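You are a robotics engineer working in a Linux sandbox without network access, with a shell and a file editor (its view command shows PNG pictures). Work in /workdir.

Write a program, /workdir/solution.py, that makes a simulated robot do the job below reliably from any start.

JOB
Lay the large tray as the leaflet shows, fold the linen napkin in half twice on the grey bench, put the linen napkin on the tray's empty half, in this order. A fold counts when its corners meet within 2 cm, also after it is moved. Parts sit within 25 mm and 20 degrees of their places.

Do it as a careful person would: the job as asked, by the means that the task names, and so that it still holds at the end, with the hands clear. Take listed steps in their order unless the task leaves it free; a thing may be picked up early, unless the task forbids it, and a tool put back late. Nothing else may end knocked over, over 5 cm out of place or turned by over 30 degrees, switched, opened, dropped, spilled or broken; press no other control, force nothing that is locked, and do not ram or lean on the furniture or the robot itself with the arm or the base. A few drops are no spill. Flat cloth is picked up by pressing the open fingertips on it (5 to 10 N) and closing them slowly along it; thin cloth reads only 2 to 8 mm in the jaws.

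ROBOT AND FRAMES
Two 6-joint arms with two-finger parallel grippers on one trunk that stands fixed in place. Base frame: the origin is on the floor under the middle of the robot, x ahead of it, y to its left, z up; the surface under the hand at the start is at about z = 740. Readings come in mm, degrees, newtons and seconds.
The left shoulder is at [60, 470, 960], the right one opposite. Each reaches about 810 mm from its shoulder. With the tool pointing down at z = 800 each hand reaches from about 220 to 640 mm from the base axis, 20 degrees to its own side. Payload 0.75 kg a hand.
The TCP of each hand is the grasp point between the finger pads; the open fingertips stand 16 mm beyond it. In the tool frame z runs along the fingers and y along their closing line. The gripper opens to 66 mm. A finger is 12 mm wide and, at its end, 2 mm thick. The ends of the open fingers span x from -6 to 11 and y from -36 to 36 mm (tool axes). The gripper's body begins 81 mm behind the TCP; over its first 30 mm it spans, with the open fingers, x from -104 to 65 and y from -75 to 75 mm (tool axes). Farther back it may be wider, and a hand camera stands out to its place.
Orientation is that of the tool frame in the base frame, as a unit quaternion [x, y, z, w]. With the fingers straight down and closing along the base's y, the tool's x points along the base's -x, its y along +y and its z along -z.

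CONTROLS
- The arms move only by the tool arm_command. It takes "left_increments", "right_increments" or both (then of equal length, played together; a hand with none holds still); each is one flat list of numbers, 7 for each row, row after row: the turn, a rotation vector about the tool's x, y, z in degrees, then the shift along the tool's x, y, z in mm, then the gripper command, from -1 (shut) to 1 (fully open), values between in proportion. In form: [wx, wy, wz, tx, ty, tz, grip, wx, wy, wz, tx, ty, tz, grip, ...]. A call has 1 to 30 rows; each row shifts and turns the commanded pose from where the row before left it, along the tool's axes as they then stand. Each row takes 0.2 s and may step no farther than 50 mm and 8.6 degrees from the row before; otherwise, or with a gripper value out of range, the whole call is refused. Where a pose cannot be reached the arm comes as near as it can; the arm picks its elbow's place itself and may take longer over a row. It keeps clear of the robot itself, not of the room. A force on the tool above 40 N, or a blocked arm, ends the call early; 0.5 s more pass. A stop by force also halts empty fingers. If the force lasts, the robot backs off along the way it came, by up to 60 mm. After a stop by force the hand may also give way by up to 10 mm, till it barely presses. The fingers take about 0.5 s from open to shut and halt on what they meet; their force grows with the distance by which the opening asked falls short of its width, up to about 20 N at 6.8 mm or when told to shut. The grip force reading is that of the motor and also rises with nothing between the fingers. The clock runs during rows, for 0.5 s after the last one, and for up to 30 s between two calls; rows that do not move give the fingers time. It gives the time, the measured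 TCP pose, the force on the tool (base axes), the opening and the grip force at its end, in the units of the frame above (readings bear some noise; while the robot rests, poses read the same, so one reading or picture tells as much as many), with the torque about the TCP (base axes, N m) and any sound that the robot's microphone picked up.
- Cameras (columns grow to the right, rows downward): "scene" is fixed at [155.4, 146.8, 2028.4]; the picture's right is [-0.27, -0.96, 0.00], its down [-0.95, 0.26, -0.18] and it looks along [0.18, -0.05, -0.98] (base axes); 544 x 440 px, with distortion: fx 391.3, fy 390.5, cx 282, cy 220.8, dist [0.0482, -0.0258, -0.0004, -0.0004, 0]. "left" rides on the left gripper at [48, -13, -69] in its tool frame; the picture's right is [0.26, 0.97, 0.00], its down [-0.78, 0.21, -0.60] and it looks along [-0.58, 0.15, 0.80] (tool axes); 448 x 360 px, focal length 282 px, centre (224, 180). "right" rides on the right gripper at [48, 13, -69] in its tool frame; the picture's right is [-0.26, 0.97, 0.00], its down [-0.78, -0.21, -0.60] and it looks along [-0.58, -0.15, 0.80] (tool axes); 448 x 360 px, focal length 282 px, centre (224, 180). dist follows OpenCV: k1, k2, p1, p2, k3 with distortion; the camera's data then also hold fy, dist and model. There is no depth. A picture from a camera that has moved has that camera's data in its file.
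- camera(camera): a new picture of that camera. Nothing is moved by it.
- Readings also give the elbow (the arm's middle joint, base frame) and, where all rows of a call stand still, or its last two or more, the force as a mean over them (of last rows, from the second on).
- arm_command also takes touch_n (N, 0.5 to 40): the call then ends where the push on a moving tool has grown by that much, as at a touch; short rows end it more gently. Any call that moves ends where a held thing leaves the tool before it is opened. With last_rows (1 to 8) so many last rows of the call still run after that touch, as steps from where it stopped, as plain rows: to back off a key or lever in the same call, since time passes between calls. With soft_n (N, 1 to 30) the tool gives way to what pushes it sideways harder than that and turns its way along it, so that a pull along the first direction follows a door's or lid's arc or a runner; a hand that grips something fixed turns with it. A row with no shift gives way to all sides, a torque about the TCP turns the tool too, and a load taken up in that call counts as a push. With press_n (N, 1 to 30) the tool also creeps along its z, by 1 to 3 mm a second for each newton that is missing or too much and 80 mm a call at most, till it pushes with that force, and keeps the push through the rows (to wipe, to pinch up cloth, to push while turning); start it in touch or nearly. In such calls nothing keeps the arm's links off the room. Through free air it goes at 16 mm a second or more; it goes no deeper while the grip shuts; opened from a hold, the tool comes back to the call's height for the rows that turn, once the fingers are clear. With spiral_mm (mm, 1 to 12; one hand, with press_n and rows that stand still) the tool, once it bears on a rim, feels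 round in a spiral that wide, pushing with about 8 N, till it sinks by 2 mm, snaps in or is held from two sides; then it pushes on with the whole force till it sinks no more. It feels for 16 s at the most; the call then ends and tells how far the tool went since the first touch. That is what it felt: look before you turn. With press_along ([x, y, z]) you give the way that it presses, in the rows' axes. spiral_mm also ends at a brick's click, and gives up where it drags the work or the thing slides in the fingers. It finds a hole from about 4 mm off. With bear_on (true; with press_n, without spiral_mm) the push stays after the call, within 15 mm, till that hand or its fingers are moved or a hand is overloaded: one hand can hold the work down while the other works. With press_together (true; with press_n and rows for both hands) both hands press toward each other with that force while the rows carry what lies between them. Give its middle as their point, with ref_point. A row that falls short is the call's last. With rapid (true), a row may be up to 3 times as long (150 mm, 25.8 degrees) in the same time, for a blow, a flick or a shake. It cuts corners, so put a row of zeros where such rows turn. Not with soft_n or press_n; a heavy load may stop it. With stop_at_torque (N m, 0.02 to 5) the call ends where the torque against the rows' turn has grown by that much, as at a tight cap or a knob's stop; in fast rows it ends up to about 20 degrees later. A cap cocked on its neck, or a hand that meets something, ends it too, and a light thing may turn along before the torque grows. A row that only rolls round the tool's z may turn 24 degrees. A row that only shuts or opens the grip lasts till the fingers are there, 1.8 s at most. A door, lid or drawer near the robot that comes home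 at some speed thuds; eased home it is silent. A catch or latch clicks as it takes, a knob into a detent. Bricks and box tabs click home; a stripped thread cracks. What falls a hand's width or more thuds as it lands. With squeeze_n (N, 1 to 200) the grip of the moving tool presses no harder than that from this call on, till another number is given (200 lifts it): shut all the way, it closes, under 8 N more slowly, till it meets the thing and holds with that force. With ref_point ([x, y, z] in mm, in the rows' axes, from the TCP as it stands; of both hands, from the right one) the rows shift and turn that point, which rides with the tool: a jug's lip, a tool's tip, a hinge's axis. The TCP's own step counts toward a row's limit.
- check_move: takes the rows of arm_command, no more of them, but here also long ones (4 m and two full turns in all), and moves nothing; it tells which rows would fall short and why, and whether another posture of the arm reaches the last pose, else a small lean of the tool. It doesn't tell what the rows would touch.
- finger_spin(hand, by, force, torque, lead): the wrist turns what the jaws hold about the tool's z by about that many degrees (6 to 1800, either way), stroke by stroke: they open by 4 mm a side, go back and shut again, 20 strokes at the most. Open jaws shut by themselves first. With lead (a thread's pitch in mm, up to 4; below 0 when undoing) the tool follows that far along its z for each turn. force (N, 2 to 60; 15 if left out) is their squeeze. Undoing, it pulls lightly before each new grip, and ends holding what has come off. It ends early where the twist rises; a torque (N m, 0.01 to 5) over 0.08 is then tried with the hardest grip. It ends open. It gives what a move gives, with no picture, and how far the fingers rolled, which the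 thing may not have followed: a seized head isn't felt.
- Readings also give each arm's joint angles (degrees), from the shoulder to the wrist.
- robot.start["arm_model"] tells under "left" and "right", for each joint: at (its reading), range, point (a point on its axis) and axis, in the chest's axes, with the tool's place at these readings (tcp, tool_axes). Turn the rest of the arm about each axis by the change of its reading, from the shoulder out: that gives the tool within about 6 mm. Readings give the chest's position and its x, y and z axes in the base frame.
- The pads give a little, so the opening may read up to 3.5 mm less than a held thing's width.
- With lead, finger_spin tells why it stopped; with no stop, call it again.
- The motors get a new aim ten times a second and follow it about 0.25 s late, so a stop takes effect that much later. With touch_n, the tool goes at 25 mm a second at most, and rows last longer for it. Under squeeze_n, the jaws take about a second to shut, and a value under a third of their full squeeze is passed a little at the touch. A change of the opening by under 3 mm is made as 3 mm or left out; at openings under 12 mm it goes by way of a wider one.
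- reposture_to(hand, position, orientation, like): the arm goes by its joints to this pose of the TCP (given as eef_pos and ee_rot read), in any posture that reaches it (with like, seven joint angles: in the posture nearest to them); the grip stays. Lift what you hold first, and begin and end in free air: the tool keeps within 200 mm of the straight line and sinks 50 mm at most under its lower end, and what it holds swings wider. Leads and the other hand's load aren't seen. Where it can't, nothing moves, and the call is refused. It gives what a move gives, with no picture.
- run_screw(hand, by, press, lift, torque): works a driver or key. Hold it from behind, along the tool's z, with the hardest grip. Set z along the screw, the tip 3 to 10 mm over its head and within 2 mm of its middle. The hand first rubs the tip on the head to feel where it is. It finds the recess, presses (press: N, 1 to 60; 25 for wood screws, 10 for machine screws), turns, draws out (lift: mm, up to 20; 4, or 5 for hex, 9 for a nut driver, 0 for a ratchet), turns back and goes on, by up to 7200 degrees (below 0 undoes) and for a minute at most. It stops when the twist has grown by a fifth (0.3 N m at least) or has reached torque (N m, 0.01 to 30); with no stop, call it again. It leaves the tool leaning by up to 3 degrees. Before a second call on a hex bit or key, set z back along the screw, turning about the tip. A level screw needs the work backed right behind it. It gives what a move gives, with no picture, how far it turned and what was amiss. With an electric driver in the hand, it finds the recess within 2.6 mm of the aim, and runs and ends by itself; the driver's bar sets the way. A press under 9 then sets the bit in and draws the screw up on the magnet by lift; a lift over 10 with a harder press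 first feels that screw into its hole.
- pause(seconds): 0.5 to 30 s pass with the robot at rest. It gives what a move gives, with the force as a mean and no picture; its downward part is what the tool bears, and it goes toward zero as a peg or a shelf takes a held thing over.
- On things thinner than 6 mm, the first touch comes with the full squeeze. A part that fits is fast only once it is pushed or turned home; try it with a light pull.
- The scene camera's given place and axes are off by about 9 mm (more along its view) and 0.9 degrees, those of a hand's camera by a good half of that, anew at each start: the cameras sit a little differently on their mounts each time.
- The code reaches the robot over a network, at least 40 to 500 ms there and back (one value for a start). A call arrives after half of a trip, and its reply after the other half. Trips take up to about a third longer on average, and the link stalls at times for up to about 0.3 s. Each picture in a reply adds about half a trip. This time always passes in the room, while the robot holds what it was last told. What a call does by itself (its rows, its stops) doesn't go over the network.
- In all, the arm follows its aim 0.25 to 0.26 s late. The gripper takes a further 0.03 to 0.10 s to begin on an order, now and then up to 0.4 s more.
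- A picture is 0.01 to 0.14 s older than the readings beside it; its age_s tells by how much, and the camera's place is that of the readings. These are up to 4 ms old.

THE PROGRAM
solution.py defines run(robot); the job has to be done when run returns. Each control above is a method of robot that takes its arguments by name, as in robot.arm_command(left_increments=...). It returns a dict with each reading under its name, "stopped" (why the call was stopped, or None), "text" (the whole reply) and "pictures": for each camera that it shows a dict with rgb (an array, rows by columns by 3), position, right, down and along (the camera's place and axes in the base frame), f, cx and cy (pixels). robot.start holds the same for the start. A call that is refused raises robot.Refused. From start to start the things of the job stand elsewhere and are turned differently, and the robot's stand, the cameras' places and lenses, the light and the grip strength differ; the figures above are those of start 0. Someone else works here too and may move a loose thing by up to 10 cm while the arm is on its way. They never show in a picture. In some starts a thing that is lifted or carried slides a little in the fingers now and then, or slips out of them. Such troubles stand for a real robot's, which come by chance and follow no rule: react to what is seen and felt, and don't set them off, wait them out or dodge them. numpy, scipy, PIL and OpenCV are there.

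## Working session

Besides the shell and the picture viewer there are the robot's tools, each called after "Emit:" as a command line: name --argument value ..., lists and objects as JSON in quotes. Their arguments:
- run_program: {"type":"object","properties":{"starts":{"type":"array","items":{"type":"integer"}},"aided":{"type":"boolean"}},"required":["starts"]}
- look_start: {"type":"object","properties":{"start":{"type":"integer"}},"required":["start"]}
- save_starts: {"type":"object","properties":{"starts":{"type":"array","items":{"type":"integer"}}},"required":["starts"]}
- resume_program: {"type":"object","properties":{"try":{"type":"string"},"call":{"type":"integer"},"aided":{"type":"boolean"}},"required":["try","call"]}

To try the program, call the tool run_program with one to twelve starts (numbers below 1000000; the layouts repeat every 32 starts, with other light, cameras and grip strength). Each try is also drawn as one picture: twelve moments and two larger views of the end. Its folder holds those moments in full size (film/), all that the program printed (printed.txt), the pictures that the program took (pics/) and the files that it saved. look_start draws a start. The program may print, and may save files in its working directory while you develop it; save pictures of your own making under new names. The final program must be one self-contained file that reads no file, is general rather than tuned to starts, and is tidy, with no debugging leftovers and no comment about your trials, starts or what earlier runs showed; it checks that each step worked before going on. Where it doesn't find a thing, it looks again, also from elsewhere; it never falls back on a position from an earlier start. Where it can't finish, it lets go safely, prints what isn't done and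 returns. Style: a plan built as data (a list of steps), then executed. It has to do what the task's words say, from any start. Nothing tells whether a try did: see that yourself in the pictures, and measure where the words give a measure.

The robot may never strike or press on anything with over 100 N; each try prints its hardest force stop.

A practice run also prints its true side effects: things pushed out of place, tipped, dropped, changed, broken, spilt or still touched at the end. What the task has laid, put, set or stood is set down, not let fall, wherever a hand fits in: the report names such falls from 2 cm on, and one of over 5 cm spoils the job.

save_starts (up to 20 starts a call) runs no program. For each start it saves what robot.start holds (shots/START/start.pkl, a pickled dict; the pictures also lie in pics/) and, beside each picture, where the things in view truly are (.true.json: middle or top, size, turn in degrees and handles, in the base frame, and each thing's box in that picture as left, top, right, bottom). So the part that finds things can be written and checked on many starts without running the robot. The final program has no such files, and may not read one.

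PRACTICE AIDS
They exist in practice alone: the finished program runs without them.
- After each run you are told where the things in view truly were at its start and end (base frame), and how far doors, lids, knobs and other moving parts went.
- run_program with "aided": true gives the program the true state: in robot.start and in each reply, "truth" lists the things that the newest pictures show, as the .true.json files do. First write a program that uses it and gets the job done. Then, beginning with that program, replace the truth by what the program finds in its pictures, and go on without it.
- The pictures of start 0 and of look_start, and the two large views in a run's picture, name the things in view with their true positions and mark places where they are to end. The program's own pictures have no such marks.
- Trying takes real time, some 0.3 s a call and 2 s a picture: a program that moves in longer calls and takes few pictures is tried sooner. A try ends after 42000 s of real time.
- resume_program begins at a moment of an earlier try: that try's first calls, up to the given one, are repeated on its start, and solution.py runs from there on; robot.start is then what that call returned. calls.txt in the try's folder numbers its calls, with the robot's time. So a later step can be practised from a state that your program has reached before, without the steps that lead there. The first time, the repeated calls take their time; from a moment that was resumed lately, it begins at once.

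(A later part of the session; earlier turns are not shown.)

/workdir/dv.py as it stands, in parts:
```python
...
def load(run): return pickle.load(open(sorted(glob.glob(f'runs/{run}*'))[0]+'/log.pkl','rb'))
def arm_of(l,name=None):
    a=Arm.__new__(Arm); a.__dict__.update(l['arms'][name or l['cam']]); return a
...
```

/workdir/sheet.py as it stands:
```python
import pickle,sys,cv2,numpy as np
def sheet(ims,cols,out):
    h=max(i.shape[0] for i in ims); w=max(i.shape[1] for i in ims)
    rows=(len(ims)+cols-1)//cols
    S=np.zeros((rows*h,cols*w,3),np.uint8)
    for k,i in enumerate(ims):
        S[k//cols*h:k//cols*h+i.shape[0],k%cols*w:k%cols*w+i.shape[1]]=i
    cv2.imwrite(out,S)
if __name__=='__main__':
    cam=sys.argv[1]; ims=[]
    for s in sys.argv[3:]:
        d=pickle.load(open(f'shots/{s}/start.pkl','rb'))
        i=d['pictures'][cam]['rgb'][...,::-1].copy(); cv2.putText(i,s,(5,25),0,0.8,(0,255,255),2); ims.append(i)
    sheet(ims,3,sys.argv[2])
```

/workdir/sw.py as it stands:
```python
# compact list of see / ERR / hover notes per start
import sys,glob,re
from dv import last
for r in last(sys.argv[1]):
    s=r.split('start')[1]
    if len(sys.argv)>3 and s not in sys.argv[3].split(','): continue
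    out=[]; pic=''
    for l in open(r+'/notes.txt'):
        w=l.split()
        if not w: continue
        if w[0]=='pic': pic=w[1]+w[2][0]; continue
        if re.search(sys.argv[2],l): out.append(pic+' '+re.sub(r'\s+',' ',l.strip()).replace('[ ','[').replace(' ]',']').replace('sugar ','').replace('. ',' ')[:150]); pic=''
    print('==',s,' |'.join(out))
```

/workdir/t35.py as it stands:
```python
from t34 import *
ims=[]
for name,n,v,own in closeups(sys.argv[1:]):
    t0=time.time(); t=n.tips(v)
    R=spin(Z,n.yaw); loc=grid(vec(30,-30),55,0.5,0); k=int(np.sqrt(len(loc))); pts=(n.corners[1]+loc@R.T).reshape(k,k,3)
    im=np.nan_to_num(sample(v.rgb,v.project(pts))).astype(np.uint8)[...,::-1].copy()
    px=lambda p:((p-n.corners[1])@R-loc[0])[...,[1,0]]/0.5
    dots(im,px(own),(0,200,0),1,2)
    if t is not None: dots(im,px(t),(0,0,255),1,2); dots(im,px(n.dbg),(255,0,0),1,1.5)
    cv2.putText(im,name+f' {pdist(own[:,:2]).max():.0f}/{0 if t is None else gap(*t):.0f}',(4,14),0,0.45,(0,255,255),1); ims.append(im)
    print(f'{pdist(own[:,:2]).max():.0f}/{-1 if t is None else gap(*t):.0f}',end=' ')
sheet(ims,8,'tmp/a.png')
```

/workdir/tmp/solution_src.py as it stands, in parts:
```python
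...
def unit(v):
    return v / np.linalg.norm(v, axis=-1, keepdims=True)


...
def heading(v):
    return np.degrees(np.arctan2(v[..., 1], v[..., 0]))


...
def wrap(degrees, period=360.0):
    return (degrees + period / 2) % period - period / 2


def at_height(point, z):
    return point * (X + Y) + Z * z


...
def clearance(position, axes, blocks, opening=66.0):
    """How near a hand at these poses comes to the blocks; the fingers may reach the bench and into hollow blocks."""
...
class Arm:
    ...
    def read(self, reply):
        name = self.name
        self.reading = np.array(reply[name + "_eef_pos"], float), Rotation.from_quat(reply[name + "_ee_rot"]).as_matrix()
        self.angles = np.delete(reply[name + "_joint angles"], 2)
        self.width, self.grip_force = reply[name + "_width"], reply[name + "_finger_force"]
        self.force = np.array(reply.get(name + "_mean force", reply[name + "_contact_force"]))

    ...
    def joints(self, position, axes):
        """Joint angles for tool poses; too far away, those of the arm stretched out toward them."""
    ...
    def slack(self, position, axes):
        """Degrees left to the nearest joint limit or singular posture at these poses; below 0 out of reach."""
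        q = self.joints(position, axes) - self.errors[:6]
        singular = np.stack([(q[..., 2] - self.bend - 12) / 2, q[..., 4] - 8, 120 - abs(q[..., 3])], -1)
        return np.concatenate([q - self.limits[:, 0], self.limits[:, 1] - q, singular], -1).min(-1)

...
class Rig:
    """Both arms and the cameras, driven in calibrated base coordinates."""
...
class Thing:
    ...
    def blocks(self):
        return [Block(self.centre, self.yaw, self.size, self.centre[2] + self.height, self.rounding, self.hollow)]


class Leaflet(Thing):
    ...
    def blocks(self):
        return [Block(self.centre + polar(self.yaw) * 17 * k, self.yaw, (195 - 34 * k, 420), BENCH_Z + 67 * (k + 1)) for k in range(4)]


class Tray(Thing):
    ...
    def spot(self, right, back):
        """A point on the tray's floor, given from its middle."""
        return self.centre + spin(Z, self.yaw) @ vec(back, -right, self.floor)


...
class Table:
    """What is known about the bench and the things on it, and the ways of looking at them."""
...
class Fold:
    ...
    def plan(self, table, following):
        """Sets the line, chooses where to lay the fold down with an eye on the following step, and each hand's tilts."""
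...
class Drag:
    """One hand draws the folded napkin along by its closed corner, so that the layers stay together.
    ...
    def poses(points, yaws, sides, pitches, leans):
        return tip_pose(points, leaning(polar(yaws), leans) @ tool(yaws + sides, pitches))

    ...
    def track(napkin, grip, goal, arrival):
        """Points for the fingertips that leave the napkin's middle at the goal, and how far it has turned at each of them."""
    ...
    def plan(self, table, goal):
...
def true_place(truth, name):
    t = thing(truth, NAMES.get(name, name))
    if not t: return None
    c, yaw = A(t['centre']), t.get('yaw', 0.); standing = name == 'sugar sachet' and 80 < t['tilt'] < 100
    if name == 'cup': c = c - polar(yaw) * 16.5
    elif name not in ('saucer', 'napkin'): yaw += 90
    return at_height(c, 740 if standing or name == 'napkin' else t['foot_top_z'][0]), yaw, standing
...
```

Emit:
run_program --starts '[96,97,98,99,100,103,104,105,106,109,110,111]' --aided true

```text
start 96: the program ran to its end; ended at 583 s after 224 calls; force stops 0; side effects: none; picture: runs/036_start96/film.png
truly, at the start (base frame, mm): green saucer middle [326.0, 265.0, 751.0], turned -85.0 degrees; green cup middle [639.0, 252.0, 771.0], turned 117.0 degrees; sugar sachet middle [566.0, -303.0, 781.0], turned -78.0 degrees; linen napkin middle [400.0, -50.0, 740.0], its own corners [[255.0, 85.0, 740.0], [265.0, -195.0, 740.0], [545.0, -185.0, 740.0], [535.0, 95.0, 740.0]], 100% lying open; grey bench top [560.0, -150.0, 740.0], turned -90.0 degrees; tray's empty half top [390.0, -332.0, 748.0], turned -90.0 degrees; large wooden tray middle [390.0, -415.0, 748.0], turned -90.0 degrees; sugar holder middle [566.0, -303.0, 752.0], turned -78.0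 degrees
truly, at the end (base frame, mm): green saucer middle [423.0, -498.0, 759.0], turned -85.0 degrees; green cup middle [405.0, -497.0, 786.0], turned -177.0 degrees; sugar sachet middle [308.0, -500.0, 750.0], turned 0.0 degrees; linen napkin middle [455.0, -67.0, 745.0], its own corners [[369.0, -34.0, 740.0], [374.0, -37.0, 742.0], [368.0, -41.0, 741.0], [373.0, -41.0, 741.0]], 19% lying open; grey bench top [560.0, -150.0, 740.0], turned -90.0 degrees; tray's empty half top [390.0, -332.0, 748.0], turned -90.0 degrees; large wooden tray middle [390.0, -415.0, 748.0], turned -90.0 degrees
Could not put the napkin on the tray's empty half: no hand can draw the napkin onto the tray.
Not done: put the napkin on the tray's empty half; make the napkin's corners meet on the tray.

start 97: the program ran to its end; ended at 578 s after 271 calls; force stops 0; side effects: none; picture: runs/036_start97/film.png
truly, at the start (base frame, mm): green saucer middle [337.0, 254.0, 751.0], turned -117.0 degrees; green cup middle [594.0, 213.0, 771.0], turned 32.0 degrees; sugar sachet middle [635.0, -357.0, 781.0], turned -95.0 degrees; linen napkin middle [450.0, -50.0, 740.0], its own corners [[305.0, 85.0, 740.0], [315.0, -195.0, 740.0], [595.0, -185.0, 740.0], [585.0, 95.0, 740.0]], 100% lying open; grey bench top [610.0, -150.0, 740.0], turned -90.0 degrees; tray's empty half top [440.0, -332.0, 748.0], turned -90.0 degrees
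truly, at the end (base frame, mm): green saucer middle [475.0, -499.0, 759.0], turned -117.0 degrees; green cup middle [459.0, -500.0, 786.0], turned -177.0 degrees; sugar sachet middle [360.0, -500.0, 750.0], turned 0.0 degrees; linen napkin middle [449.0, -339.0, 753.0], its own corners [[398.0, -271.0, 748.0], [405.0, -276.0, 749.0], [396.0, -278.0, 748.0], [398.0, -279.0, 748.0]], 17% lying open; grey bench top [610.0, -150.0, 740.0], turned -90.0 degrees; tray's empty half top [440.0, -332.0, 748.0], turned -90.0 degrees; large wooden tray middle [440.0, -415.0, 748.0], turned -90.0 degrees

start 98: the program ran to its end; ended at 529 s after 220 calls; force stops 0; side effects: none; picture: runs/036_start98/film.png
truly, at the start (base frame, mm): green saucer middle [366.0, 304.0, 751.0], turned -102.0 degrees; green cup middle [646.0, 290.0, 771.0], turned 149.0 degrees; sugar sachet middle [629.0, -267.0, 781.0], turned -84.0 degrees; linen napkin middle [450.0, 50.0, 740.0], its own corners [[305.0, 185.0, 740.0], [315.0, -95.0, 740.0], [595.0, -85.0, 740.0], [585.0, 195.0, 740.0]], 100% lying open; grey bench top [610.0, -50.0, 740.0], turned -90.0 degrees; tray's empty half top [440.0, -232.0, 748.0], turned -90.0 degrees
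truly, at the end (base frame, mm): green saucer middle [475.0, -400.0, 759.0], turned -98.0 degrees; green cup middle [463.0, -400.0, 786.0], turned 176.0 degrees; sugar sachet middle [359.0, -403.0, 750.0], turned -180.0 degrees; linen napkin middle [437.0, -249.0, 753.0], its own corners [[403.0, -167.0, 748.0], [392.0, -174.0, 754.0], [392.0, -169.0, 750.0], [401.0, -172.0, 749.0]], 18% lying open; grey bench top [610.0, -50.0, 740.0], turned -90.0 degrees; tray's empty half top [440.0, -232.0, 748.0], turned -90.0 degrees; large wooden tray middle [440.0, -315.0, 748.0], turned -90.0 degrees

start 99: the program ran to its end; ended at 18 s after 9 calls; force stops 0; side effects: none; picture: runs/036_start99/film.png
truly, at the start (base frame, mm): green saucer middle [417.0, 437.0, 751.0], turned 99.0 degrees; green cup middle [656.0, 191.0, 771.0], turned 133.0 degrees; sugar sachet middle [572.0, -59.0, 781.0], turned -113.0 degrees; linen napkin middle [343.0, 234.0, 740.0], its own corners [[204.0, 375.0, 740.0], [202.0, 95.0, 740.0], [482.0, 93.0, 740.0], [484.0, 373.0, 740.0]], 100% lying open; grey bench top [560.0, 100.0, 740.0], turned -90.0 degrees; tray's empty half top [390.0, -82.0, 748.0], turned -90.0 degrees; brass finial middle [400.0, -890.0, 775.0], turned -90.0 degrees; brass finial middle [350.0, -890.0, 775.0], turned -90.0 degrees; brass finial middle [450.0, -890.0, 775.0], turned -90.0 degrees; dark post middle [400.0, -940.0, 830.0], turned -90.0 degrees; dark post middle [450.0, -940.0, 830.0], turned -90.0 degrees; drip needle middle [499.0, -942.0, 805.0], turned -90.0 degrees; post board middle [420.0, -940.0, 757.0], turned -90.0 degrees
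truly, at the end (base frame, mm): green saucer middle [417.0, 437.0, 751.0], turned 99.0 degrees; green cup middle [656.0, 191.0, 771.0], turned 133.0 degrees; sugar sachet middle [572.0, -59.0, 781.0], turned -113.0 degrees; linen napkin middle [343.0, 234.0, 740.0], its own corners [[204.0, 375.0, 740.0], [202.0, 95.0, 740.0], [482.0, 93.0, 740.0], [484.0, 373.0, 740.0]], 100% lying open; grey bench top [560.0, 100.0, 740.0], turned -90.0 degrees; tray's empty half top [390.0, -82.0, 748.0], turned -90.0 degrees
Could not calibrate the arms and the cameras: the left hand met something on its way.
Not done: calibrate the arms and the cameras; find the things on the bench; set the saucer on the tray; set the cup on the saucer; lay the sugar sachet in front of the saucer; fold the napkin in half; fold the napkin in half again; make the napkin's corners meet; put the napkin on the tray's empty half; make the napkin's corners meet on the tray.

start 100: the program ran to its end; ended at 497 s after 221 calls; force stops 0; side effects: none; picture: runs/036_start100/film.png
truly, at the start (base frame, mm): green saucer middle [359.0, 208.0, 751.0], turned -117.0 degrees; green cup middle [550.0, 223.0, 771.0], turned -72.0 degrees; sugar sachet middle [649.0, -346.0, 781.0], turned -92.0 degrees; linen napkin middle [481.0, -106.0, 740.0], its own corners [[335.0, 28.0, 740.0], [347.0, -252.0, 740.0], [627.0, -240.0, 740.0], [615.0, 40.0, 740.0]], 100% lying open; grey bench top [610.0, -200.0, 740.0], turned -90.0 degrees; tray's empty half top [440.0, -382.0, 748.0], turned -90.0 degrees; large wooden tray middle [440.0, -465.0, 748.0], turned -90.0 degrees; sugar holder middle [649.0, -346.0, 752.0], turned -92.0 degrees
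truly, at the end (base frame, mm): green saucer middle [476.0, -547.0, 759.0], turned -117.0 degrees; green cup middle [464.0, -548.0, 786.0], turned -174.0 degrees; sugar sachet middle [359.0, -556.0, 750.0], turned 180.0 degrees; linen napkin middle [443.0, -382.0, 752.0], its own corners [[388.0, -320.0, 749.0], [391.0, -314.0, 750.0], [394.0, -320.0, 748.0], [388.0, -325.0, 749.0]], 17% lying open; grey bench top [610.0, -200.0, 740.0], turned -90.0 degrees; tray's empty half top [440.0, -382.0, 748.0], turned -90.0 degrees; large wooden tray middle [440.0, -465.0, 748.0], turned -90.0 degrees

start 103: the program ran to its end; ended at 462 s after 184 calls; force stops 0; side effects: none; picture: runs/036_start103/film.png
truly, at the start (base frame, mm): green saucer middle [338.0, 184.0, 751.0], turned -86.0 degrees; green cup middle [524.0, 92.0, 771.0], turned -37.0 degrees; sugar sachet middle [629.0, -354.0, 781.0], turned -80.0 degrees; linen napkin middle [450.0, -150.0, 740.0], its own corners [[305.0, -15.0, 740.0], [315.0, -295.0, 740.0], [595.0, -285.0, 740.0], [585.0, -5.0, 740.0]], 100% lying open; grey bench top [610.0, -250.0, 740.0], turned -90.0 degrees; tray's empty half top [440.0, -432.0, 748.0], turned -90.0 degrees; large wooden tray middle [440.0, -515.0, 748.0], turned -90.0 degrees; sugar holder middle [629.0, -354.0, 752.0], turned -80.0 degrees
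truly, at the end (base frame, mm): green saucer middle [473.0, -597.0, 759.0], turned -116.0 degrees; green cup middle [461.0, -599.0, 786.0], turned -176.0 degrees; sugar sachet middle [357.0, -606.0, 750.0], turned -178.0 degrees; linen napkin middle [467.0, -61.0, 745.0], its own corners [[382.0, -33.0, 741.0], [384.0, -34.0, 741.0], [378.0, -31.0, 740.0], [388.0, -24.0, 741.0]], 20% lying open; grey bench top [610.0, -250.0, 740.0], turned -90.0 degrees; tray's empty half top [440.0, -432.0, 748.0], turned -90.0 degrees; large wooden tray middle [440.0, -515.0, 748.0], turned -90.0 degrees
Could not put the napkin on the tray's empty half: no hand can draw the napkin onto the tray.
Not done: put the napkin on the tray's empty half; make the napkin's corners meet on the tray.

start 104: the program ran to its end; ended at 451 s after 199 calls; force stops 0; side effects: none; picture: runs/036_start104/film.png
truly, at the start (base frame, mm): green saucer middle [335.0, 175.0, 751.0], turned 176.0 degrees; green cup middle [521.0, 274.0, 771.0], turned 164.0 degrees; sugar sachet middle [625.0, -260.0, 781.0], turned -106.0 degrees; linen napkin middle [450.0, -50.0, 740.0], its own corners [[305.0, 85.0, 740.0], [315.0, -195.0, 740.0], [595.0, -185.0, 740.0], [585.0, 95.0, 740.0]], 100% lying open; grey bench top [610.0, -150.0, 740.0], turned -90.0 degrees; tray's empty half top [440.0, -332.0, 748.0], turned -90.0 degrees; large wooden tray middle [440.0, -415.0, 748.0], turned -90.0 degrees; sugar holder middle [625.0, -260.0, 752.0], turned -106.0 degrees
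truly, at the end (base frame, mm): green saucer middle [478.0, -501.0, 759.0], turned 174.0 degrees; green cup middle [461.0, -497.0, 786.0], turned -180.0 degrees; sugar sachet middle [362.0, -500.0, 750.0], turned -180.0 degrees; linen napkin middle [436.0, -345.0, 753.0], its own corners [[399.0, -259.0, 748.0], [378.0, -285.0, 751.0], [383.0, -286.0, 750.0], [385.0, -277.0, 752.0]], 19% lying open; grey bench top [610.0, -150.0, 740.0], turned -90.0 degrees; tray's empty half top [440.0, -332.0, 748.0], turned -90.0 degrees; large wooden tray middle [440.0, -415.0, 748.0], turned -90.0 degrees

start 105: the program ran to its end; ended at 504 s after 224 calls; force stops 0; side effects: none; picture: runs/036_start105/film.png
truly, at the start (base frame, mm): green saucer middle [356.0, 323.0, 751.0], turned -86.0 degrees; green cup middle [665.0, 180.0, 771.0], turned -74.0 degrees; sugar sachet middle [629.0, -223.0, 781.0], turned -75.0 degrees; linen napkin middle [442.0, 42.0, 740.0], its own corners [[290.0, 168.0, 740.0], [316.0, -110.0, 740.0], [594.0, -84.0, 740.0], [568.0, 194.0, 740.0]], 100% lying open; grey bench top [610.0, -50.0, 740.0], turned -90.0 degrees; tray's empty half top [440.0, -232.0, 748.0], turned -90.0 degrees; brass finial middle [400.0, -1040.0, 775.0], turned -90.0 degrees; dark post middle [400.0, -1090.0, 830.0], turned -90.0 degrees; brass finial middle [450.0, -1040.0, 775.0], turned -90.0 degrees; dark post middle [450.0, -1090.0, 830.0], turned -90.0 degrees
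truly, at the end (base frame, mm): green saucer middle [478.0, -400.0, 759.0], turned -85.0 degrees; green cup middle [462.0, -398.0, 786.0], turned 170.0 degrees; sugar sachet middle [361.0, -403.0, 750.0], turned 180.0 degrees; linen napkin middle [431.0, -250.0, 753.0], its own corners [[367.0, -194.0, 748.0], [371.0, -193.0, 748.0], [368.0, -192.0, 748.0], [368.0, -197.0, 749.0]], 17% lying open; grey bench top [610.0, -50.0, 740.0], turned -90.0 degrees; tray's empty half top [440.0, -232.0, 748.0], turned -90.0 degrees; large wooden tray middle [440.0, -315.0, 748.0], turned -90.0 degrees

start 106: the program ran to its end; ended at 517 s after 216 calls; force stops 0; side effects: none; picture: runs/036_start106/film.png
truly, at the start (base frame, mm): green saucer middle [368.0, 233.0, 751.0], turned -86.0 degrees; green cup middle [552.0, 271.0, 771.0], turned 130.0 degrees; sugar sachet middle [582.0, -230.0, 781.0], turned -88.0 degrees; linen napkin middle [381.0, -53.0, 740.0], its own corners [[248.0, 94.0, 740.0], [234.0, -186.0, 740.0], [514.0, -200.0, 740.0], [528.0, 80.0, 740.0]], 100% lying open; grey bench top [560.0, -150.0, 740.0], turned -90.0 degrees; tray's empty half top [390.0, -332.0, 748.0], turned -90.0 degrees; large wooden tray middle [390.0, -415.0, 748.0], turned -90.0 degrees; sugar holder middle [582.0, -230.0, 752.0], turned -88.0 degrees; leaflet middle [732.0, -438.0, 873.0], turned -92.0 degrees
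truly, at the end (base frame, mm): green saucer middle [424.0, -498.0, 759.0], turned -85.0 degrees; green cup middle [406.0, -491.0, 788.0], turned 176.0 degrees; sugar sachet middle [307.0, -505.0, 750.0], turned -179.0 degrees; linen napkin middle [378.0, -347.0, 752.0], its own corners [[331.0, -273.0, 748.0], [331.0, -267.0, 749.0], [328.0, -269.0, 749.0], [333.0, -282.0, 749.0]], 18% lying open; grey bench top [560.0, -150.0, 740.0], turned -90.0 degrees; tray's empty half top [390.0, -332.0, 748.0], turned -90.0 degrees; large wooden tray middle [390.0, -415.0, 748.0], turned -90.0 degrees

start 109: the program ran to its end; ended at 650 s after 251 calls; force stops 0; side effects: none; picture: runs/036_start109/film.png
truly, at the start (base frame, mm): green saucer middle [348.0, 207.0, 751.0], turned -160.0 degrees; green cup middle [559.0, 192.0, 771.0], turned -155.0 degrees; sugar sachet middle [652.0, -294.0, 781.0], turned -103.0 degrees; linen napkin middle [466.0, -80.0, 740.0], its own corners [[317.0, 50.0, 740.0], [336.0, -229.0, 740.0], [615.0, -210.0, 740.0], [596.0, 69.0, 740.0]], 100% lying open; grey bench top [610.0, -200.0, 740.0], turned -90.0 degrees; tray's empty half top [440.0, -382.0, 748.0], turned -90.0 degrees; large wooden tray middle [440.0, -465.0, 748.0], turned -90.0 degrees
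truly, at the end (base frame, mm): green saucer middle [478.0, -547.0, 759.0], turned -163.0 degrees; green cup middle [464.0, -547.0, 786.0], turned 177.0 degrees; sugar sachet middle [361.0, -558.0, 750.0], turned -179.0 degrees; linen napkin middle [445.0, -381.0, 753.0], its own corners [[386.0, -309.0, 754.0], [394.0, -311.0, 753.0], [400.0, -312.0, 749.0], [395.0, -312.0, 754.0]], 18% lying open; grey bench top [610.0, -200.0, 740.0], turned -90.0 degrees; tray's empty half top [440.0, -382.0, 748.0], turned -90.0 degrees; large wooden tray middle [440.0, -465.0, 748.0], turned -90.0 degrees

start 110: the program ran to its end; ended at 596 s after 231 calls; force stops 0; side effects: none; picture: runs/036_start110/film.png
truly, at the start (base frame, mm): green saucer middle [417.0, 218.0, 751.0], turned -5.0 degrees; green cup middle [601.0, 197.0, 771.0], turned 30.0 degrees; sugar sachet middle [579.0, -360.0, 781.0], turned -71.0 degrees; linen napkin middle [375.0, -53.0, 740.0], its own corners [[245.0, 97.0, 740.0], [225.0, -183.0, 740.0], [505.0, -203.0, 740.0], [525.0, 77.0, 740.0]], 100% lying open; grey bench top [560.0, -150.0, 740.0], turned -90.0 degrees; tray's empty half top [390.0, -332.0, 748.0], turned -90.0 degrees; large wooden tray middle [390.0, -415.0, 748.0], turned -90.0 degrees; sugar holder middle [579.0, -360.0, 752.0], turned -71.0 degrees; leaflet middle [796.0, -331.0, 873.0], turned -88.0 degrees
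truly, at the end (base frame, mm): green saucer middle [422.0, -505.0, 759.0], turned 2.0 degrees; green cup middle [405.0, -514.0, 788.0], turned -170.0 degrees; sugar sachet middle [305.0, -499.0, 750.0], turned 0.0 degrees; linen napkin middle [395.0, -330.0, 753.0], its own corners [[381.0, -240.0, 748.0], [376.0, -242.0, 755.0], [367.0, -248.0, 750.0], [365.0, -251.0, 748.0]], 18% lying open; grey bench top [560.0, -150.0, 740.0], turned -90.0 degrees; tray's empty half top [390.0, -332.0, 748.0], turned -90.0 degrees; large wooden tray middle [390.0, -415.0, 748.0], turned -90.0 degrees
The napkin's corners are not seen to meet.

start 111: the program ran to its end; ended at 536 s after 238 calls; force stops 0; side effects: none; picture: runs/036_start111/film.png
truly, at the start (base frame, mm): green saucer middle [418.0, 281.0, 751.0], turned 174.0 degrees; green cup middle [701.0, 187.0, 771.0], turned 86.0 degrees; sugar sachet middle [621.0, -116.0, 781.0], turned -87.0 degrees; linen napkin middle [450.0, 50.0, 740.0], its own corners [[305.0, 185.0, 740.0], [315.0, -95.0, 740.0], [595.0, -85.0, 740.0], [585.0, 195.0, 740.0]], 100% lying open; grey bench top [610.0, -50.0, 740.0], turned -90.0 degrees; tray's empty half top [440.0, -232.0, 748.0], turned -90.0 degrees; large wooden tray middle [440.0, -315.0, 748.0], turned -90.0 degrees; sugar holder middle [621.0, -116.0, 752.0], turned -87.0 degrees
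truly, at the end (base frame, mm): green saucer middle [476.0, -396.0, 759.0], turned 170.0 degrees; green cup middle [460.0, -397.0, 786.0], turned -175.0 degrees; sugar sachet middle [358.0, -401.0, 750.0], turned -1.0 degrees; linen napkin middle [439.0, -249.0, 753.0], its own corners [[394.0, -176.0, 748.0], [390.0, -184.0, 751.0], [378.0, -186.0, 750.0], [385.0, -183.0, 751.0]], 17% lying open; grey bench top [610.0, -50.0, 740.0], turned -90.0 degrees; tray's empty half top [440.0, -232.0, 748.0], turned -90.0 degrees; large wooden tray middle [440.0, -315.0, 748.0], turned -90.0 degrees
```

```bash
cd /workdir && python3 ca.py 036 crab taut; python3 t36.py 036 | sed 's/, /,/g'; python3 t37.py 036 | sed 's/, /,/g'; python3 sw.py 036 "RESULT (tips|carry|put|make|fold)|TROUBLE|STOP|option taken" | sed "s/RESULT //g; s/the napkin's //g; s/the napkin //g" | cut -c1-900
```

```text
 96 crab:0,taut:2 | F1 lean -30,20 w1 L[0, 5] R[3, 5] h11 o0.42 | F2 95>105 w[1.8, 3.6] lv[0.1, -0.2] asym -9 [2,8] [-2,4] [5,1] h22 = 8
 97 crab:15,taut:2 | F1 lean -30,20 w1 L[3, 8] R[16, 9] h12 o0.45 | F2 93>90 w[4.0, 1.8] lv[0.2, 0.1] asym -0 [-6,20] [-9,19] [1,4] h17 = 21 | C 14>18>9
 98 crab:0,taut:0 | F1 lean -30,20 w1 L[3, 1] R[-3, 1] h10 o0.44 | F2 95>90 w[1.8, 4.3] lv[0.2, -0.3] asym -17 [0,5] [6,-4] [9,0] h20 = 11 | C 17>14>13
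 99 crab:15,taut:0
100 crab:15,taut:0 | F1 lean 20,-20 w-1 L[-8, -1] R[-10, -1] h9 o0.44 | F2 77>90 w[3.7, 4.0] lv[0.2, -0.1] asym -7 [-2,-6] [-1,-14] [2,-5] h15 = 14 | C 18>21>11
103 crab:15,taut:0 | F1 lean 10,-20 w-1 L[5, -5] R[5, -4] h18 o0.44 | F2 74>105 w[3.6, 4.5] lv[0.0, -0.2] asym -11 [5,4] [-6,9] [2,1] h22 = 12
104 crab:15,taut:0 | F1 lean -30,20 w1 L[7, 1] R[6, 1] h14 o0.44 | F2 92>105 w[1.8, 2.8] lv[0.1, 0.1] asym 7 [-9,18] [-2,-4] [-3,-5] h18 = 24 | C 35>33>33
105 crab:0,taut:2 | F1 lean -30,30 w1 L[-6, 6] R[0, 5] h17 o0.46 | F2 105>90 w[2.0, 2.0] lv[-0.2, 0.2] asym 6 [-2,2] [-10,8] [2,7] h22 = 13 | C 13>12>5
106 crab:15,taut:0 | F1 lean -30,20 w1 L[7, 3] R[7, 3] h15 o0.43 | F2 94>90 w[2.4, 3.3] lv[0.0, -0.1] asym 1 [4,8] [7,9] [8,7] h20 = 11 | C 13>14>15
109 crab:15,taut:2 | F1 lean 10,-20 w-1 L[1, -6] R[-13, -7] h14 o0.45 | F2 79>90 w[2.1, 2.1] lv[-0.1, -0.0] asym -0 [-5,-3] [-4,1] [5,3] h21 = 12 | C 15>14>14
110 crab:0,taut:2 | F1 lean -30,20 w1 L[6, 2] R[9, 2] h12 o0.45 | F2 93>90 w[1.9, 3.6] lv[0.2, 0.1] asym -13 [-8,16] [-7,15] [-1,5] h19 = 18 | C 19>19>19
111 crab:0,taut:2 | F1 lean -30,20 w1 L[-3, 0] R[-4, 1] h8 o0.44 | F2 93>90 w[1.9, 1.9] lv[-0.1, -0.2] asym -2 [-9,6] [-6,0] [7,-3] h26 = 18 | C 21>17>19
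036  96 95>105 way1 L [36,30,20] R [36,30,0] run 230 gap 82 w [1.8,3.6] t0 [13,12,7,6] tang [-10,-18,-16,-14] along [91,89,94,87] = 8
036  97 93>90 way1 L [36,30,0] R [36,30,20] run 230 gap 90 w [4.0,1.8] t0 [12,6,-6,9] tang [22,2,6,21] along [99,105,106,96] = 21
036  98 95>90 way1 L [36,30,10] R [36,30,10] run 230 gap 89 w [1.8,4.3] t0 [6,2,21,16] tang [17,12,12,8] along [92,92,101,98] = 11
036 100 77>90 way1 L [36,30,0] R [36,30,20] run 230 gap 89 w [3.7,4.0] t0 [4,16,8,1] tang [14,20,15,6] along [92,94,96,93] = 14
036 103 74>105 way1 L [36,30,20] R [36,30,0] run 230 gap 80 w [3.6,4.5] t0 [17,11,13,16] tang [-7,-11,-9,-2] along [85,80,82,74] = 12
036 104 92>105 way1 L [36,30,20] R [36,30,0] run 230 gap 92 w [1.8,2.8] t0 [26,13,-1,4] tang [20,2,-3,-2] along [92,101,98,99] = 24
036 105 105>90 way1 L [36,30,10] R [36,30,10] run 230 gap 95 w [2.0,2.0] t0 [8,10,13,11] tang [12,10,17,18] along [107,109,111,99] = 13
036 106 94>90 way1 L [36,30,0] R [36,30,20] run 230 gap 87 w [2.4,3.3] t0 [18,14,7,9] tang [-11,-19,-12,-10] along [95,91,99,98] = 11
036 109 79>90 way1 L [36,30,0] R [36,30,20] run 230 gap 98 w [2.1,2.1] t0 [5,11,17,16] tang [15,18,21,19] along [92,97,102,93] = 12
036 110 93>90 way1 L [36,30,0] R [36,30,20] run 230 gap 92 w [1.9,3.6] t0 [7,0,9,15] tang [20,4,9,19] along [93,101,100,94] = 18
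036 111 93>90 way1 L [36,30,10] R [36,30,10] run 230 gap 88 w [1.9,1.9] t0 [11,14,11,8] tang [18,12,9,12] along [86,95,102,89] = 18
036  97 67 1st l pitch out -16 skew -22 w 28>12 tip [-5,0] before [[4,-10],[7,-8],[0,8],[-4,10]] moved [4,6,-6,-6] z [2,0,1,1] 21>10
036  97 70     l pitch out -16 skew 51 w 29>13 tip [-13,-19] before [[0,-5],[4,-2],[2,3],[0,5]] moved [-3,4,4,5] z [0,0,1,0] 10>18
036  97 84 1st r pitch out -16 skew 3 w 30>12 tip [-8,2] before [[2,-9],[-6,-8],[-2,3],[-2,9]] moved [7,4,1,-4] z [0,1,0,0] 18>9
036 100 70 1st r pitch out 16 skew -45 w 25>12 tip [-7,-7] before [[7,-7],[1,-7],[3,-1],[-7,7]] moved [-1,0,-2,-7] z [2,0,1,1] 20>11
036 105 72 1st r pitch out -16 skew 27 w 23>12 tip [-10,-4] before [[-2,-6],[3,2],[7,4],[2,6]] moved [7,2,-2,-1] z [0,0,0,1] 13>5
== 96 60r fold in half 459.8 [5.0, 6.0, 6.0, 5.0] |68r fold in half again 530.7 8 |69l tips None true 8 |71l tips 6.75 true 8 | make corners meet 561.9 8 |73r option taken right -9.27 -21.12 | TROUBLE put on the tray's empty half no hand can draw onto the tray
== 97 57r fold in half 372.6 [9.0, 19.0, 19.0, 9.0] |65r fold in half again 431.2 21 |66l tips 20.36 true 21 |69l tips 20.84 true 10 |72l tips None true 18 |74l tips 17.92 true 18 | make corners meet 494.3 18 |76r option taken right 5.9 -13.83 |78r option taken right 5.8 -14.05 |82r carry [4.1 0.3 0.] -12.37 | put on the tray's empty half 552.5 18 |83r tips 21.78 true 18 |86r tips 15.4 true 9 | make corners meet on the tray 574.1 9
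== 98 58r fold in half 398.6 [3.0, 3.0, 3.0, 3.0] |66r fold in half again 459.0 11 |67l tips 13.74 true 11 | make corners meet 468.8 11 |69r option taken right 7.02 -15.29 |73r carry [-7.7 -8.9 0.] -17.58 | put on the tray's empty half 518.2 14 |74r tips 13.95 true 14 | make corners meet on the tray 524.0 14
== 99 1s STOP 9.8 left hand out of reach, approached as far as the arm can [('left', [123.0, 411.0, 967.0], [1.0, -5.0, 6.0])] | STOP 12.9 left hand out of reach, approached as far as the arm can [('left', [118.0, 401.0, 980.0], [-1.0, -4.0, 5.0])] | TROUBLE calibrate the arms and the cameras the left hand met something on its way
== 100 51r fold in half 330.2 [8.0, 11.0, 11.0, 8.0] |59r fold in half again 388.9 14 |60l tips 11.41 true 14 | make corners meet 398.2 14 |62r option taken right 7.3 -9.82 |64r option taken right 7.26 -8.97 |68r carry [-2.5 5.1 0.] -8.83 | put on the tray's empty half 460.5 20 |69r tips 16.95 true 20 |72r tips 11.29 true 11 | make corners meet on the tray 493.5 11
== 103 52r fold in half 369.3 [7.0, 6.0, 6.0, 7.0] |60r fold in half again 431.5 12 |61l tips 8.93 true 12 | make corners meet 441.6 12 |63r option taken right -9.12 -18.28 | TROUBLE put on the tray's empty half no hand can draw onto the tray
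== 104 50r fold in half 308.1 [7.0, 6.0, 6.0, 7.0] |58r fold in half again 368.1 24 |59l tips 4.2 true 24 | make corners meet 377.3 24 |61r option taken right 7.31 -18.59 |63r option taken right 7.02 -19.29 |67r carry [-9.9 -4.9 0.] -16.92 | put on the tray's empty half 442.8 34 |68r tips 12.02 true 34 | make corners meet on the tray 447.1 34
== 105 55r fold in half 362.9 [8.0, 6.0, 6.0, 8.0] |63r fold in half again 419.0 13 |64l tips 12.98 true 13 | make corners meet 428.3 13 |66r option taken right 9.37 -13.01 |70r carry [-15.8 -11.7 0.] -1.37 | put on the tray's empty half 476.5 13 |71r tips 15.96 true 13 |74r tips 9.18 true 5 | make corners meet on the tray 499.8 5
== 106 55r fold in half 381.8 [7.0, 7.0, 7.0, 7.0] |63r fold in half again 445.5 11 |64l tips 4.3 true 11 | make corners meet 455.4 11 |66r option taken right 7.02 -20.94 |70r carry [-18.4 -7.8 0.] -13.62 | put on the tray's empty half 508.3 15 |71r tips 6.52 true 15 | make corners meet on the tray 512.9 15
== 109 34l STOP 253.2 stopped in row 8 (left hand): the held thing left the tool; the commanded pose is now the measured one [('left', [422.0, 171.0, 852.0], [0. |63r fold in half 492.9 [6.0, 14.0, 14.0, 6.0] |71r fold in half again 558.8 12 |72l tips 7.08 true 12 | make corners meet 569.2 12 |74r option taken right 9.37 -6.92 |76r option taken right 9.37 -6.92 |80r carry [-0.6 9.4 0.] -11.49 | put on the tray's empty half 640.2 15 |81r tips 9.71 true 15 | make corners meet on the tray 645.0 15
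== 110 55r fold in half 392.2 [6.0, 9.0, 9.0, 6.0] |63r fold in half again 459.7 18 |64l tips 14.42 true 18 | make corners meet 469.6 18 |66r option taken right 5.87 -19.29 |68r option taken right 5.67 -19.33 |72r carry [1.9 11.5 0.] -34.36 | put on the tray's empty half 536.7 19 |73r tips None true 19 |75r tips None true 19 |77r tips None true 19 |79r tips None true 19 |80r make corners meet on the tray 591.0 19
== 111 26r STOP 154.6 stopped in row 6 (right hand): the held thing left the tool; the commanded pose is now the measured one [('right', [424.0, -142.0, 803.0],  |66r fold in half 412.0 [3.0, 4.0, 4.0, 3.0] |74r fold in half again 468.6 19 |75l tips 10.38 true 19 | make corners meet 477.9 19 |77r option taken right 8.35 -17.61 |81r carry [-5.7 -11.9 0.] -9.9 | put on the tray's empty half 527.1 19 |82r tips 14.99 true 19 | make corners meet on the tray 532.1 19
```

```bash
cd /workdir && cat runs/036_start99/notes.txt | cut -c1-300; cat runs/036_start99/calls.txt | cut -c1-250; for s in 96 103; do tail -12 runs/036_start$s/notes.txt | cut -c1-220; done
```

```text
VARIANT {'crab': 15, 'taut': 0}
pic 0 scene  None
see napkin 0.92 [318.8 245.5 740. ] 0.62
corners [[456.4, 381.5], [180.4, 384.6], [178.3, 105.7], [459.0, 107.1]] [20 20 20 20]
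see leaflet 0.52 [ 743. -161.  740.] -11.5
pic 1 scene calibrate None
sighting 0.98 [324.8 239.5 740. ] -0.38 True
STOP 9.8 left hand out of reach, approached as far as the arm can [('left', [123.0, 411.0, 967.0], [1.0, -5.0, 6.0])]
STOP 12.9 left hand out of reach, approached as far as the arm can [('left', [118.0, 401.0, 980.0], [-1.0, -4.0, 5.0])]
TROUBLE calibrate the arms and the cameras the left hand met something on its way
pic 2 scene final None
1 3.6 s arm_command
2 3.8 s camera
3 7.0 s camera
4 9.8 s arm_command
5 11.2 s arm_command
6 12.9 s arm_command
7 14.3 s arm_command
8 17.8 s arm_command
9 18.2 s camera
pic 72 right locate tray None
see tray 0.68 [ 390.4 -412.5  740. ] 0.38
ERR tray [0.4 2.5 0. ] 0
pic 73 right locate napkin None
see napkin 0.65 [451.3 -62.7 740. ] 26.73
corners [[472.9, 14.1], [364.9, -34.6], [419.4, -137.6], [534.9, -74.0]] [20 20 20 18]
ERR napkin [-7.  9.  0.] 
  napkin seen [[369, -34, 740], [374, -37, 742], [368, -41, 741], [373, -41, 741]] 762.0 0.19 [[369, -34], [423, -140], [522, -80], [474, 12]]
option 0 right -9.27 -90.0 8.0 8.0 30.0 -21.12
option taken right -9.27 -21.12
TROUBLE put the napkin on the tray's empty half no hand can draw the napkin onto the tray
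pic 74 scene final None
pic 62 right locate tray None
see tray 0.6 [ 432.4 -516.6  740. ] 0.38
ERR tray [-7.6 -1.6  0. ] 0
pic 63 right locate napkin None
see napkin 0.81 [454.8 -54.6 740. ] 31.12
corners [[485.4, 18.1], [371.4, -34.0], [427.5, -139.8], [539.2, -74.7]] [20 20 17 20]
ERR napkin [-11.1   3.4   0. ] 
  napkin seen [[382, -33, 741], [384, -34, 741], [378, -31, 740], [388, -24, 741]] 762.0 0.2 [[378, -31], [436, -140], [538, -74], [488, 20]]
option 0 right -9.12 90.0 8.0 8.0 30.0 -18.28
option taken right -9.12 -18.28
TROUBLE put the napkin on the tray's empty half no hand can draw the napkin onto the tray
pic 64 scene final None
```

```bash
cd /workdir && ls -l --time-style=full-iso runs/036_start*/notes.txt | awk '{print $7,$9}' | cut -c1-8,19-; python3 t35.py 036
```

```text
06:08:39 runs/036_start100/notes.txt
06:05:09 runs/036_start103/notes.txt
06:10:01 runs/036_start104/notes.txt
06:10:15 runs/036_start105/notes.txt
06:10:29 runs/036_start106/notes.txt
06:17:15 runs/036_start109/notes.txt
06:12:07 runs/036_start110/notes.txt
06:11:11 runs/036_start111/notes.txt
06:12:01 runs/036_start96/notes.txt
06:14:03 runs/036_start97/notes.txt
06:10:43 runs/036_start98/notes.txt
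05:31:28 runs/036_start99/notes.txt
8/-1 8/4 21/20 10/20 18/-1 18/18 18/21 9/12 11/13 13/14 14/11 20/18 11/12 12/11 24/3 33/12 13/11 13/14 5/8 11/3 15/7 12/9 14/10 18/15 19/-1 19/-1 19/-1 19/-1 18/13 19/13 
```

View /workdir/tmp/a.png

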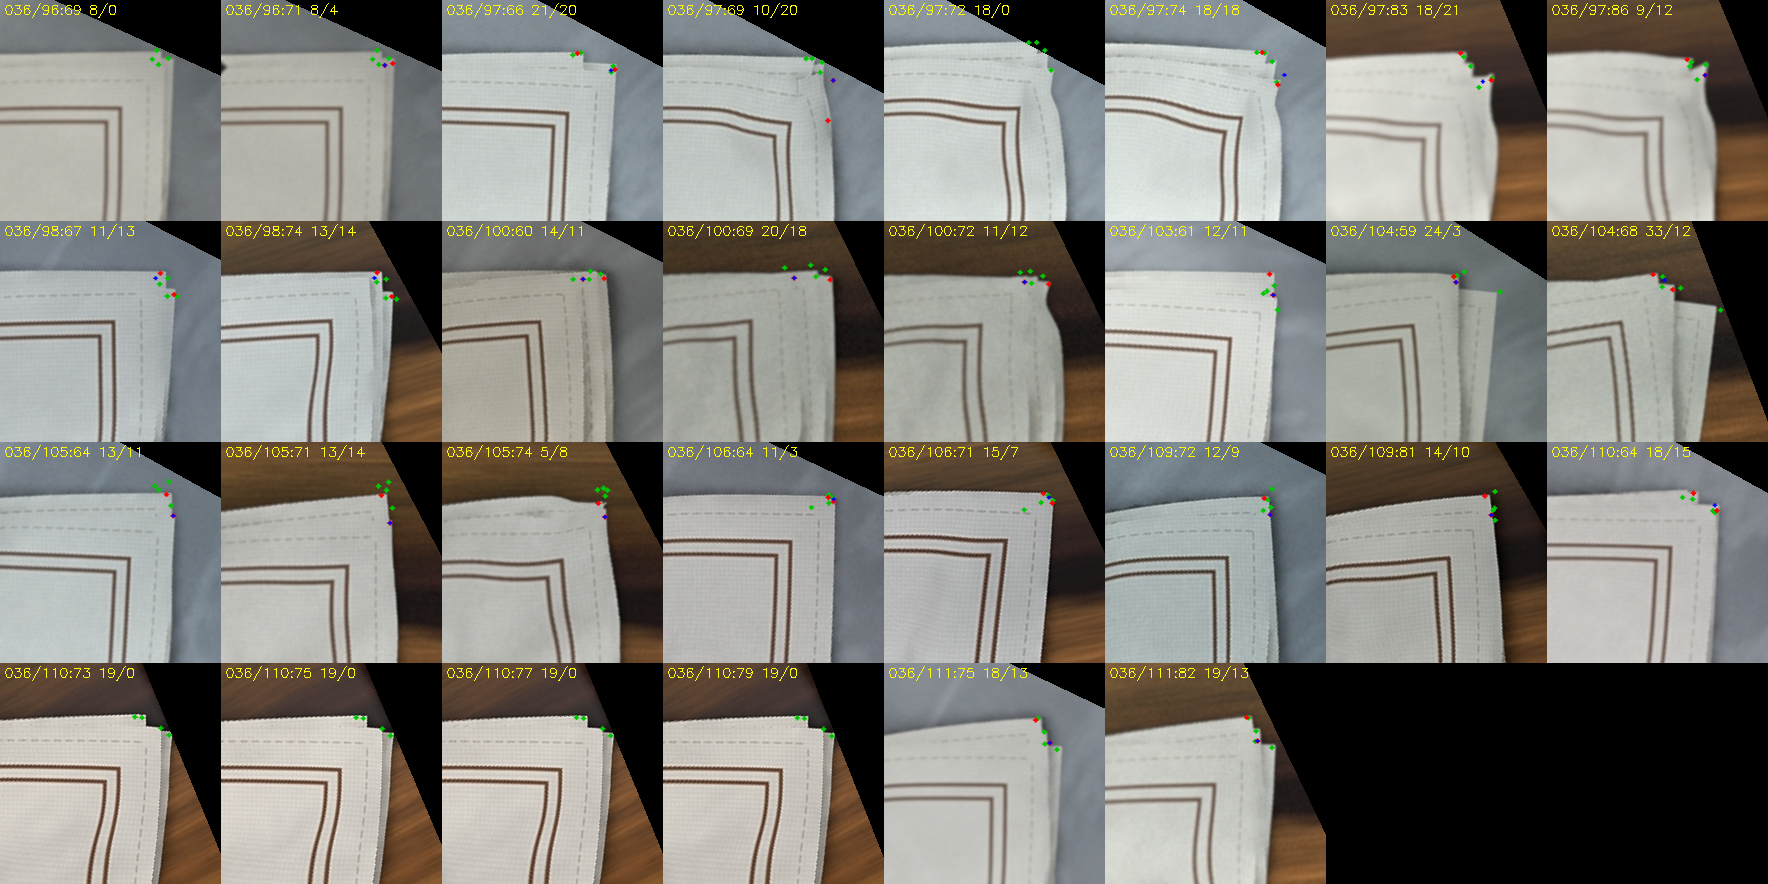

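```bash
cd /workdir && cat > t39.py <<'EOF'
# rebuild the table of a try at its last napkin view
from dv import *
import json,types
def rebuild(run,s,idx=None):
    r=f'runs/{run}_start{s}'; L=pickle.load(open(r+'/log.pkl','rb')); N=open(r+'/notes.txt').read().split('\n')
    idx=idx or max(i for i,l in enumerate(L) if l['tag']=='locate napkin'); l=L[idx]
    rig=Rig.__new__(Rig); rig.left,rig.right=arm_of(l,'left'),arm_of(l,'right'); rig.arms=rig.left,rig.right; rig.truth=l['truth']
    T=Table(rig); tr={}
    for k in L[:idx+1]:
        for t in k['truth'] or []: tr[t['name']]=t
    for th in T.solids:
        p=true_place(list(tr.values()),th.name)
        if p: th.centre,th.yaw=p[0],wrap(p[1],th.symmetry)
    T.sachet.standing=False; T.tray.centre[2]=740; T.front=T.tray.centre[0]-194
    pos={int(x.split()[1]):k for k,x in enumerate(N) if x.startswith('pic ')}
    c=A(json.loads([x for x in N[pos[idx]:] if x.startswith('corners')][0][8:].split(']] ')[0]+']]'))
    n=T.napkin; n.folds=2; n.size=(124,124); n.corners=np.c_[c,np.full(4,742.5)]; n.centre=at_height(n.corners.mean(0),740); n.yaw=heading(n.corners[3]-n.corners[1])+45
    return T,L,N
if __name__=='__main__':
  for s in (96,103):
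    T,L,N=rebuild('036',s); d=Drag()
    try: d.plan(T,T.tray.spot(-83,0))
    except Trouble as e: print(e)
    arm=T.rig.right; n=T.napkin; c=n.corners; crease=unit(c[0]-c[3]); out=np.cross(crease,Z); grip=c[3]+crease*22-out*34; grip[2]=742
    pts,turns=d.track(n,grip,T.tray.spot(-83,0),-55); yaws=heading(out)+turns; print(yaws, arm.limits.T)
    for side in (-90,90):
      for pitch in (-16,8,32):
        t=np.linspace(0,1,13); P=d.poses(pts,yaws,side,pitch,np.interp(t,(0,.2),(2.5,10))+10*t)
        print(side,pitch,arm.slack(*P).round().astype(int),(clearance(*P,T.blocks(),30)/2).round().astype(int),arm.joints(*P)[[0,3,6,12],5].round())
    C=pickle.load(open(f'runs/036_start{s}/calls.pkl','rb'))
    print([x for x in N if x.startswith(('plan fold','lean','as seen','above'))][-12:])
EOF
python3 t39.py | cut -c1-1200
```

```text
no hand can draw the napkin onto the tray
[ 35.1  30.3  16.5  -5.  -28.3 -46.7 -57.4 -61.4 -60.6 -55.9 -47.8 -36.1 -21.1] [[-175. -104.    2. -175. -105. -175.]
 [ 175.   70.  178.  175.  126.  175.]]
-90 -16 [ 2 -3  4 16 27 25 19 21 21 24 30 39 38] [34 32 33 35 41 41 39 40 37 27 15  8 -5] [ 89. 122. 159.  97.]
-90 8 [-1 -9 -8 -7 12 13  8  9 14 22 32 40 34] [36 38 41 48 49 40 35 34 37 35 23 16 10] [100. 133. 170. 119.]
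-90 32 [-12 -11 -11  -9  -9  -9   3   4   8  15  24  28  25] [18 21 24 32 34 34 32 25 25 25 24 23 11] [105. 132. 175. 131.]
90 -16 [-7 -9 -9 -7  1 15 24 30 34 36 37 36 32] [34 36 40 47 49 40 35 35 36 36 29 20  8] [-78. -46.  -8. -56.]
90 8 [ 2 -8 -2 12 23 31 37 33 31 33 37 44 37] [36 38 39 40 43 41 37 41 40 31 18 11 -4] [-87. -52. -15. -74.]
90 32 [ 0 -2  8 22 29 13  6  5  9 15 24 34 38] [ 18  21  23  24  26  26  26  25  25  25  12   1 -15] [-100.  -76.  -70. -105.]
['plan fold [399.3 -47.9 740. ] 92.25 to [400.  20. 740.] 5.0 [ -4.  30. -30.] [12. 30. 20.] ease 9.0 run 185.0 half 123.87', 'as seen [0.1 0.2 0. ] 40 55', 'as seen [ 0.4 -0.   0. ] 29 55', 'above [ 0.2 -1.   6. ] [-1.4 -0.3  4.5]', 'above [1.7 0.5 5.5]', 'lean changed left 1.2 -8.0 [-5.9  3.7]', 'lean changed left 1.3 -8.0 [-5.9  7.4]', 'plan fold [402.6  72.8 740. ] 95.17 to [470. -40. 740.] 105.0 [36. 30. 20.] [36. 30.  0.] ease 9.0 run 230.0 half 40.18', 'as seen [ 0.1 -0.1  0. ] 16 43', 'as seen [2.2 0.8 0. ] 33 43', 'above [-1.1  0.8  2.9] [-1.   0.5  5.6]']
no hand can draw the napkin onto the tray
[ 30.1  24.2   7.8 -15.4 -37.4 -52.2 -59.  -60.1 -57.1 -51.  -42.3 -31.2 -18.2] [[-175. -104.    2. -175. -105. -175.]
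 [ 175.   70.  178.  175.  126.  175.]]
-90 -16 [ 2 -3  6 18 28 19 19 24 26 31 39 40 30] [34 38 42 42 41 41 41 40 40 40 27 11 -5] [ 94. 130. 155.  90.]
-90 8 [-9 -8 -7 -6 12  7  6 11 19 28 38 35 28] [36 39 44 51 51 51 44 42 41 41 37 27 13] [104. 142. 168. 108.]
-90 32 [-12 -11 -10  -9  -9  -9   1   5  12  21  25  25  21] [18 22 27 34 34 34 34 33 27 25 24 24 11] [109. 141. 173. 119.]
90 -16 [-10  -9  -8  -7   0  15  23  28  32  34  34  32  26] [34 38 42 50 49 49 42 40 39 36 35 26 10] [-74. -38. -10. -68.]
90 8 [ 1 -8 -3 13 23 30 36 34 35 39 42 39 30] [36 39 44 51 49 43 42 42 41 41 31 21 -2] [-82. -44. -18. -83.]
90 32 [ 2  1 11 24 22 10  6  9 15 23 33 41 29] [ 18  22  27  34  34  32  26  25  25  25  20   6 -12] [ -97.  -69.  -70. -104.]
['plan fold [ 445.2 -153.   740. ] 92.12 to [ 400. -120.  740.] 165.0 [ 16. -30.  10.] [ -4. -30. -20.] ease 5.12 run 145.0 half 123.88', 'as seen [-0.1 -0.4  0. ] 37 63', 'as seen [-1.   0.7  0. ] 39 63', 'above [-1.2 -0.2  2.6] [-1.3 -0.2  3.7]', 'plan fold [418.3 -70.9 740. ] 74.28 to [470. -40. 740.] 105.0 [36. 30. 20.] [36. 30.  0.] ease 9.0 run 230.0 half 42.49', 'as seen [-2.2 -3.5  0. ] 28 43', 'as seen [-1.2  0.4  0. ] 38 43', 'above [1.  1.5 2.9] [1.7 2.  7.4]']
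```

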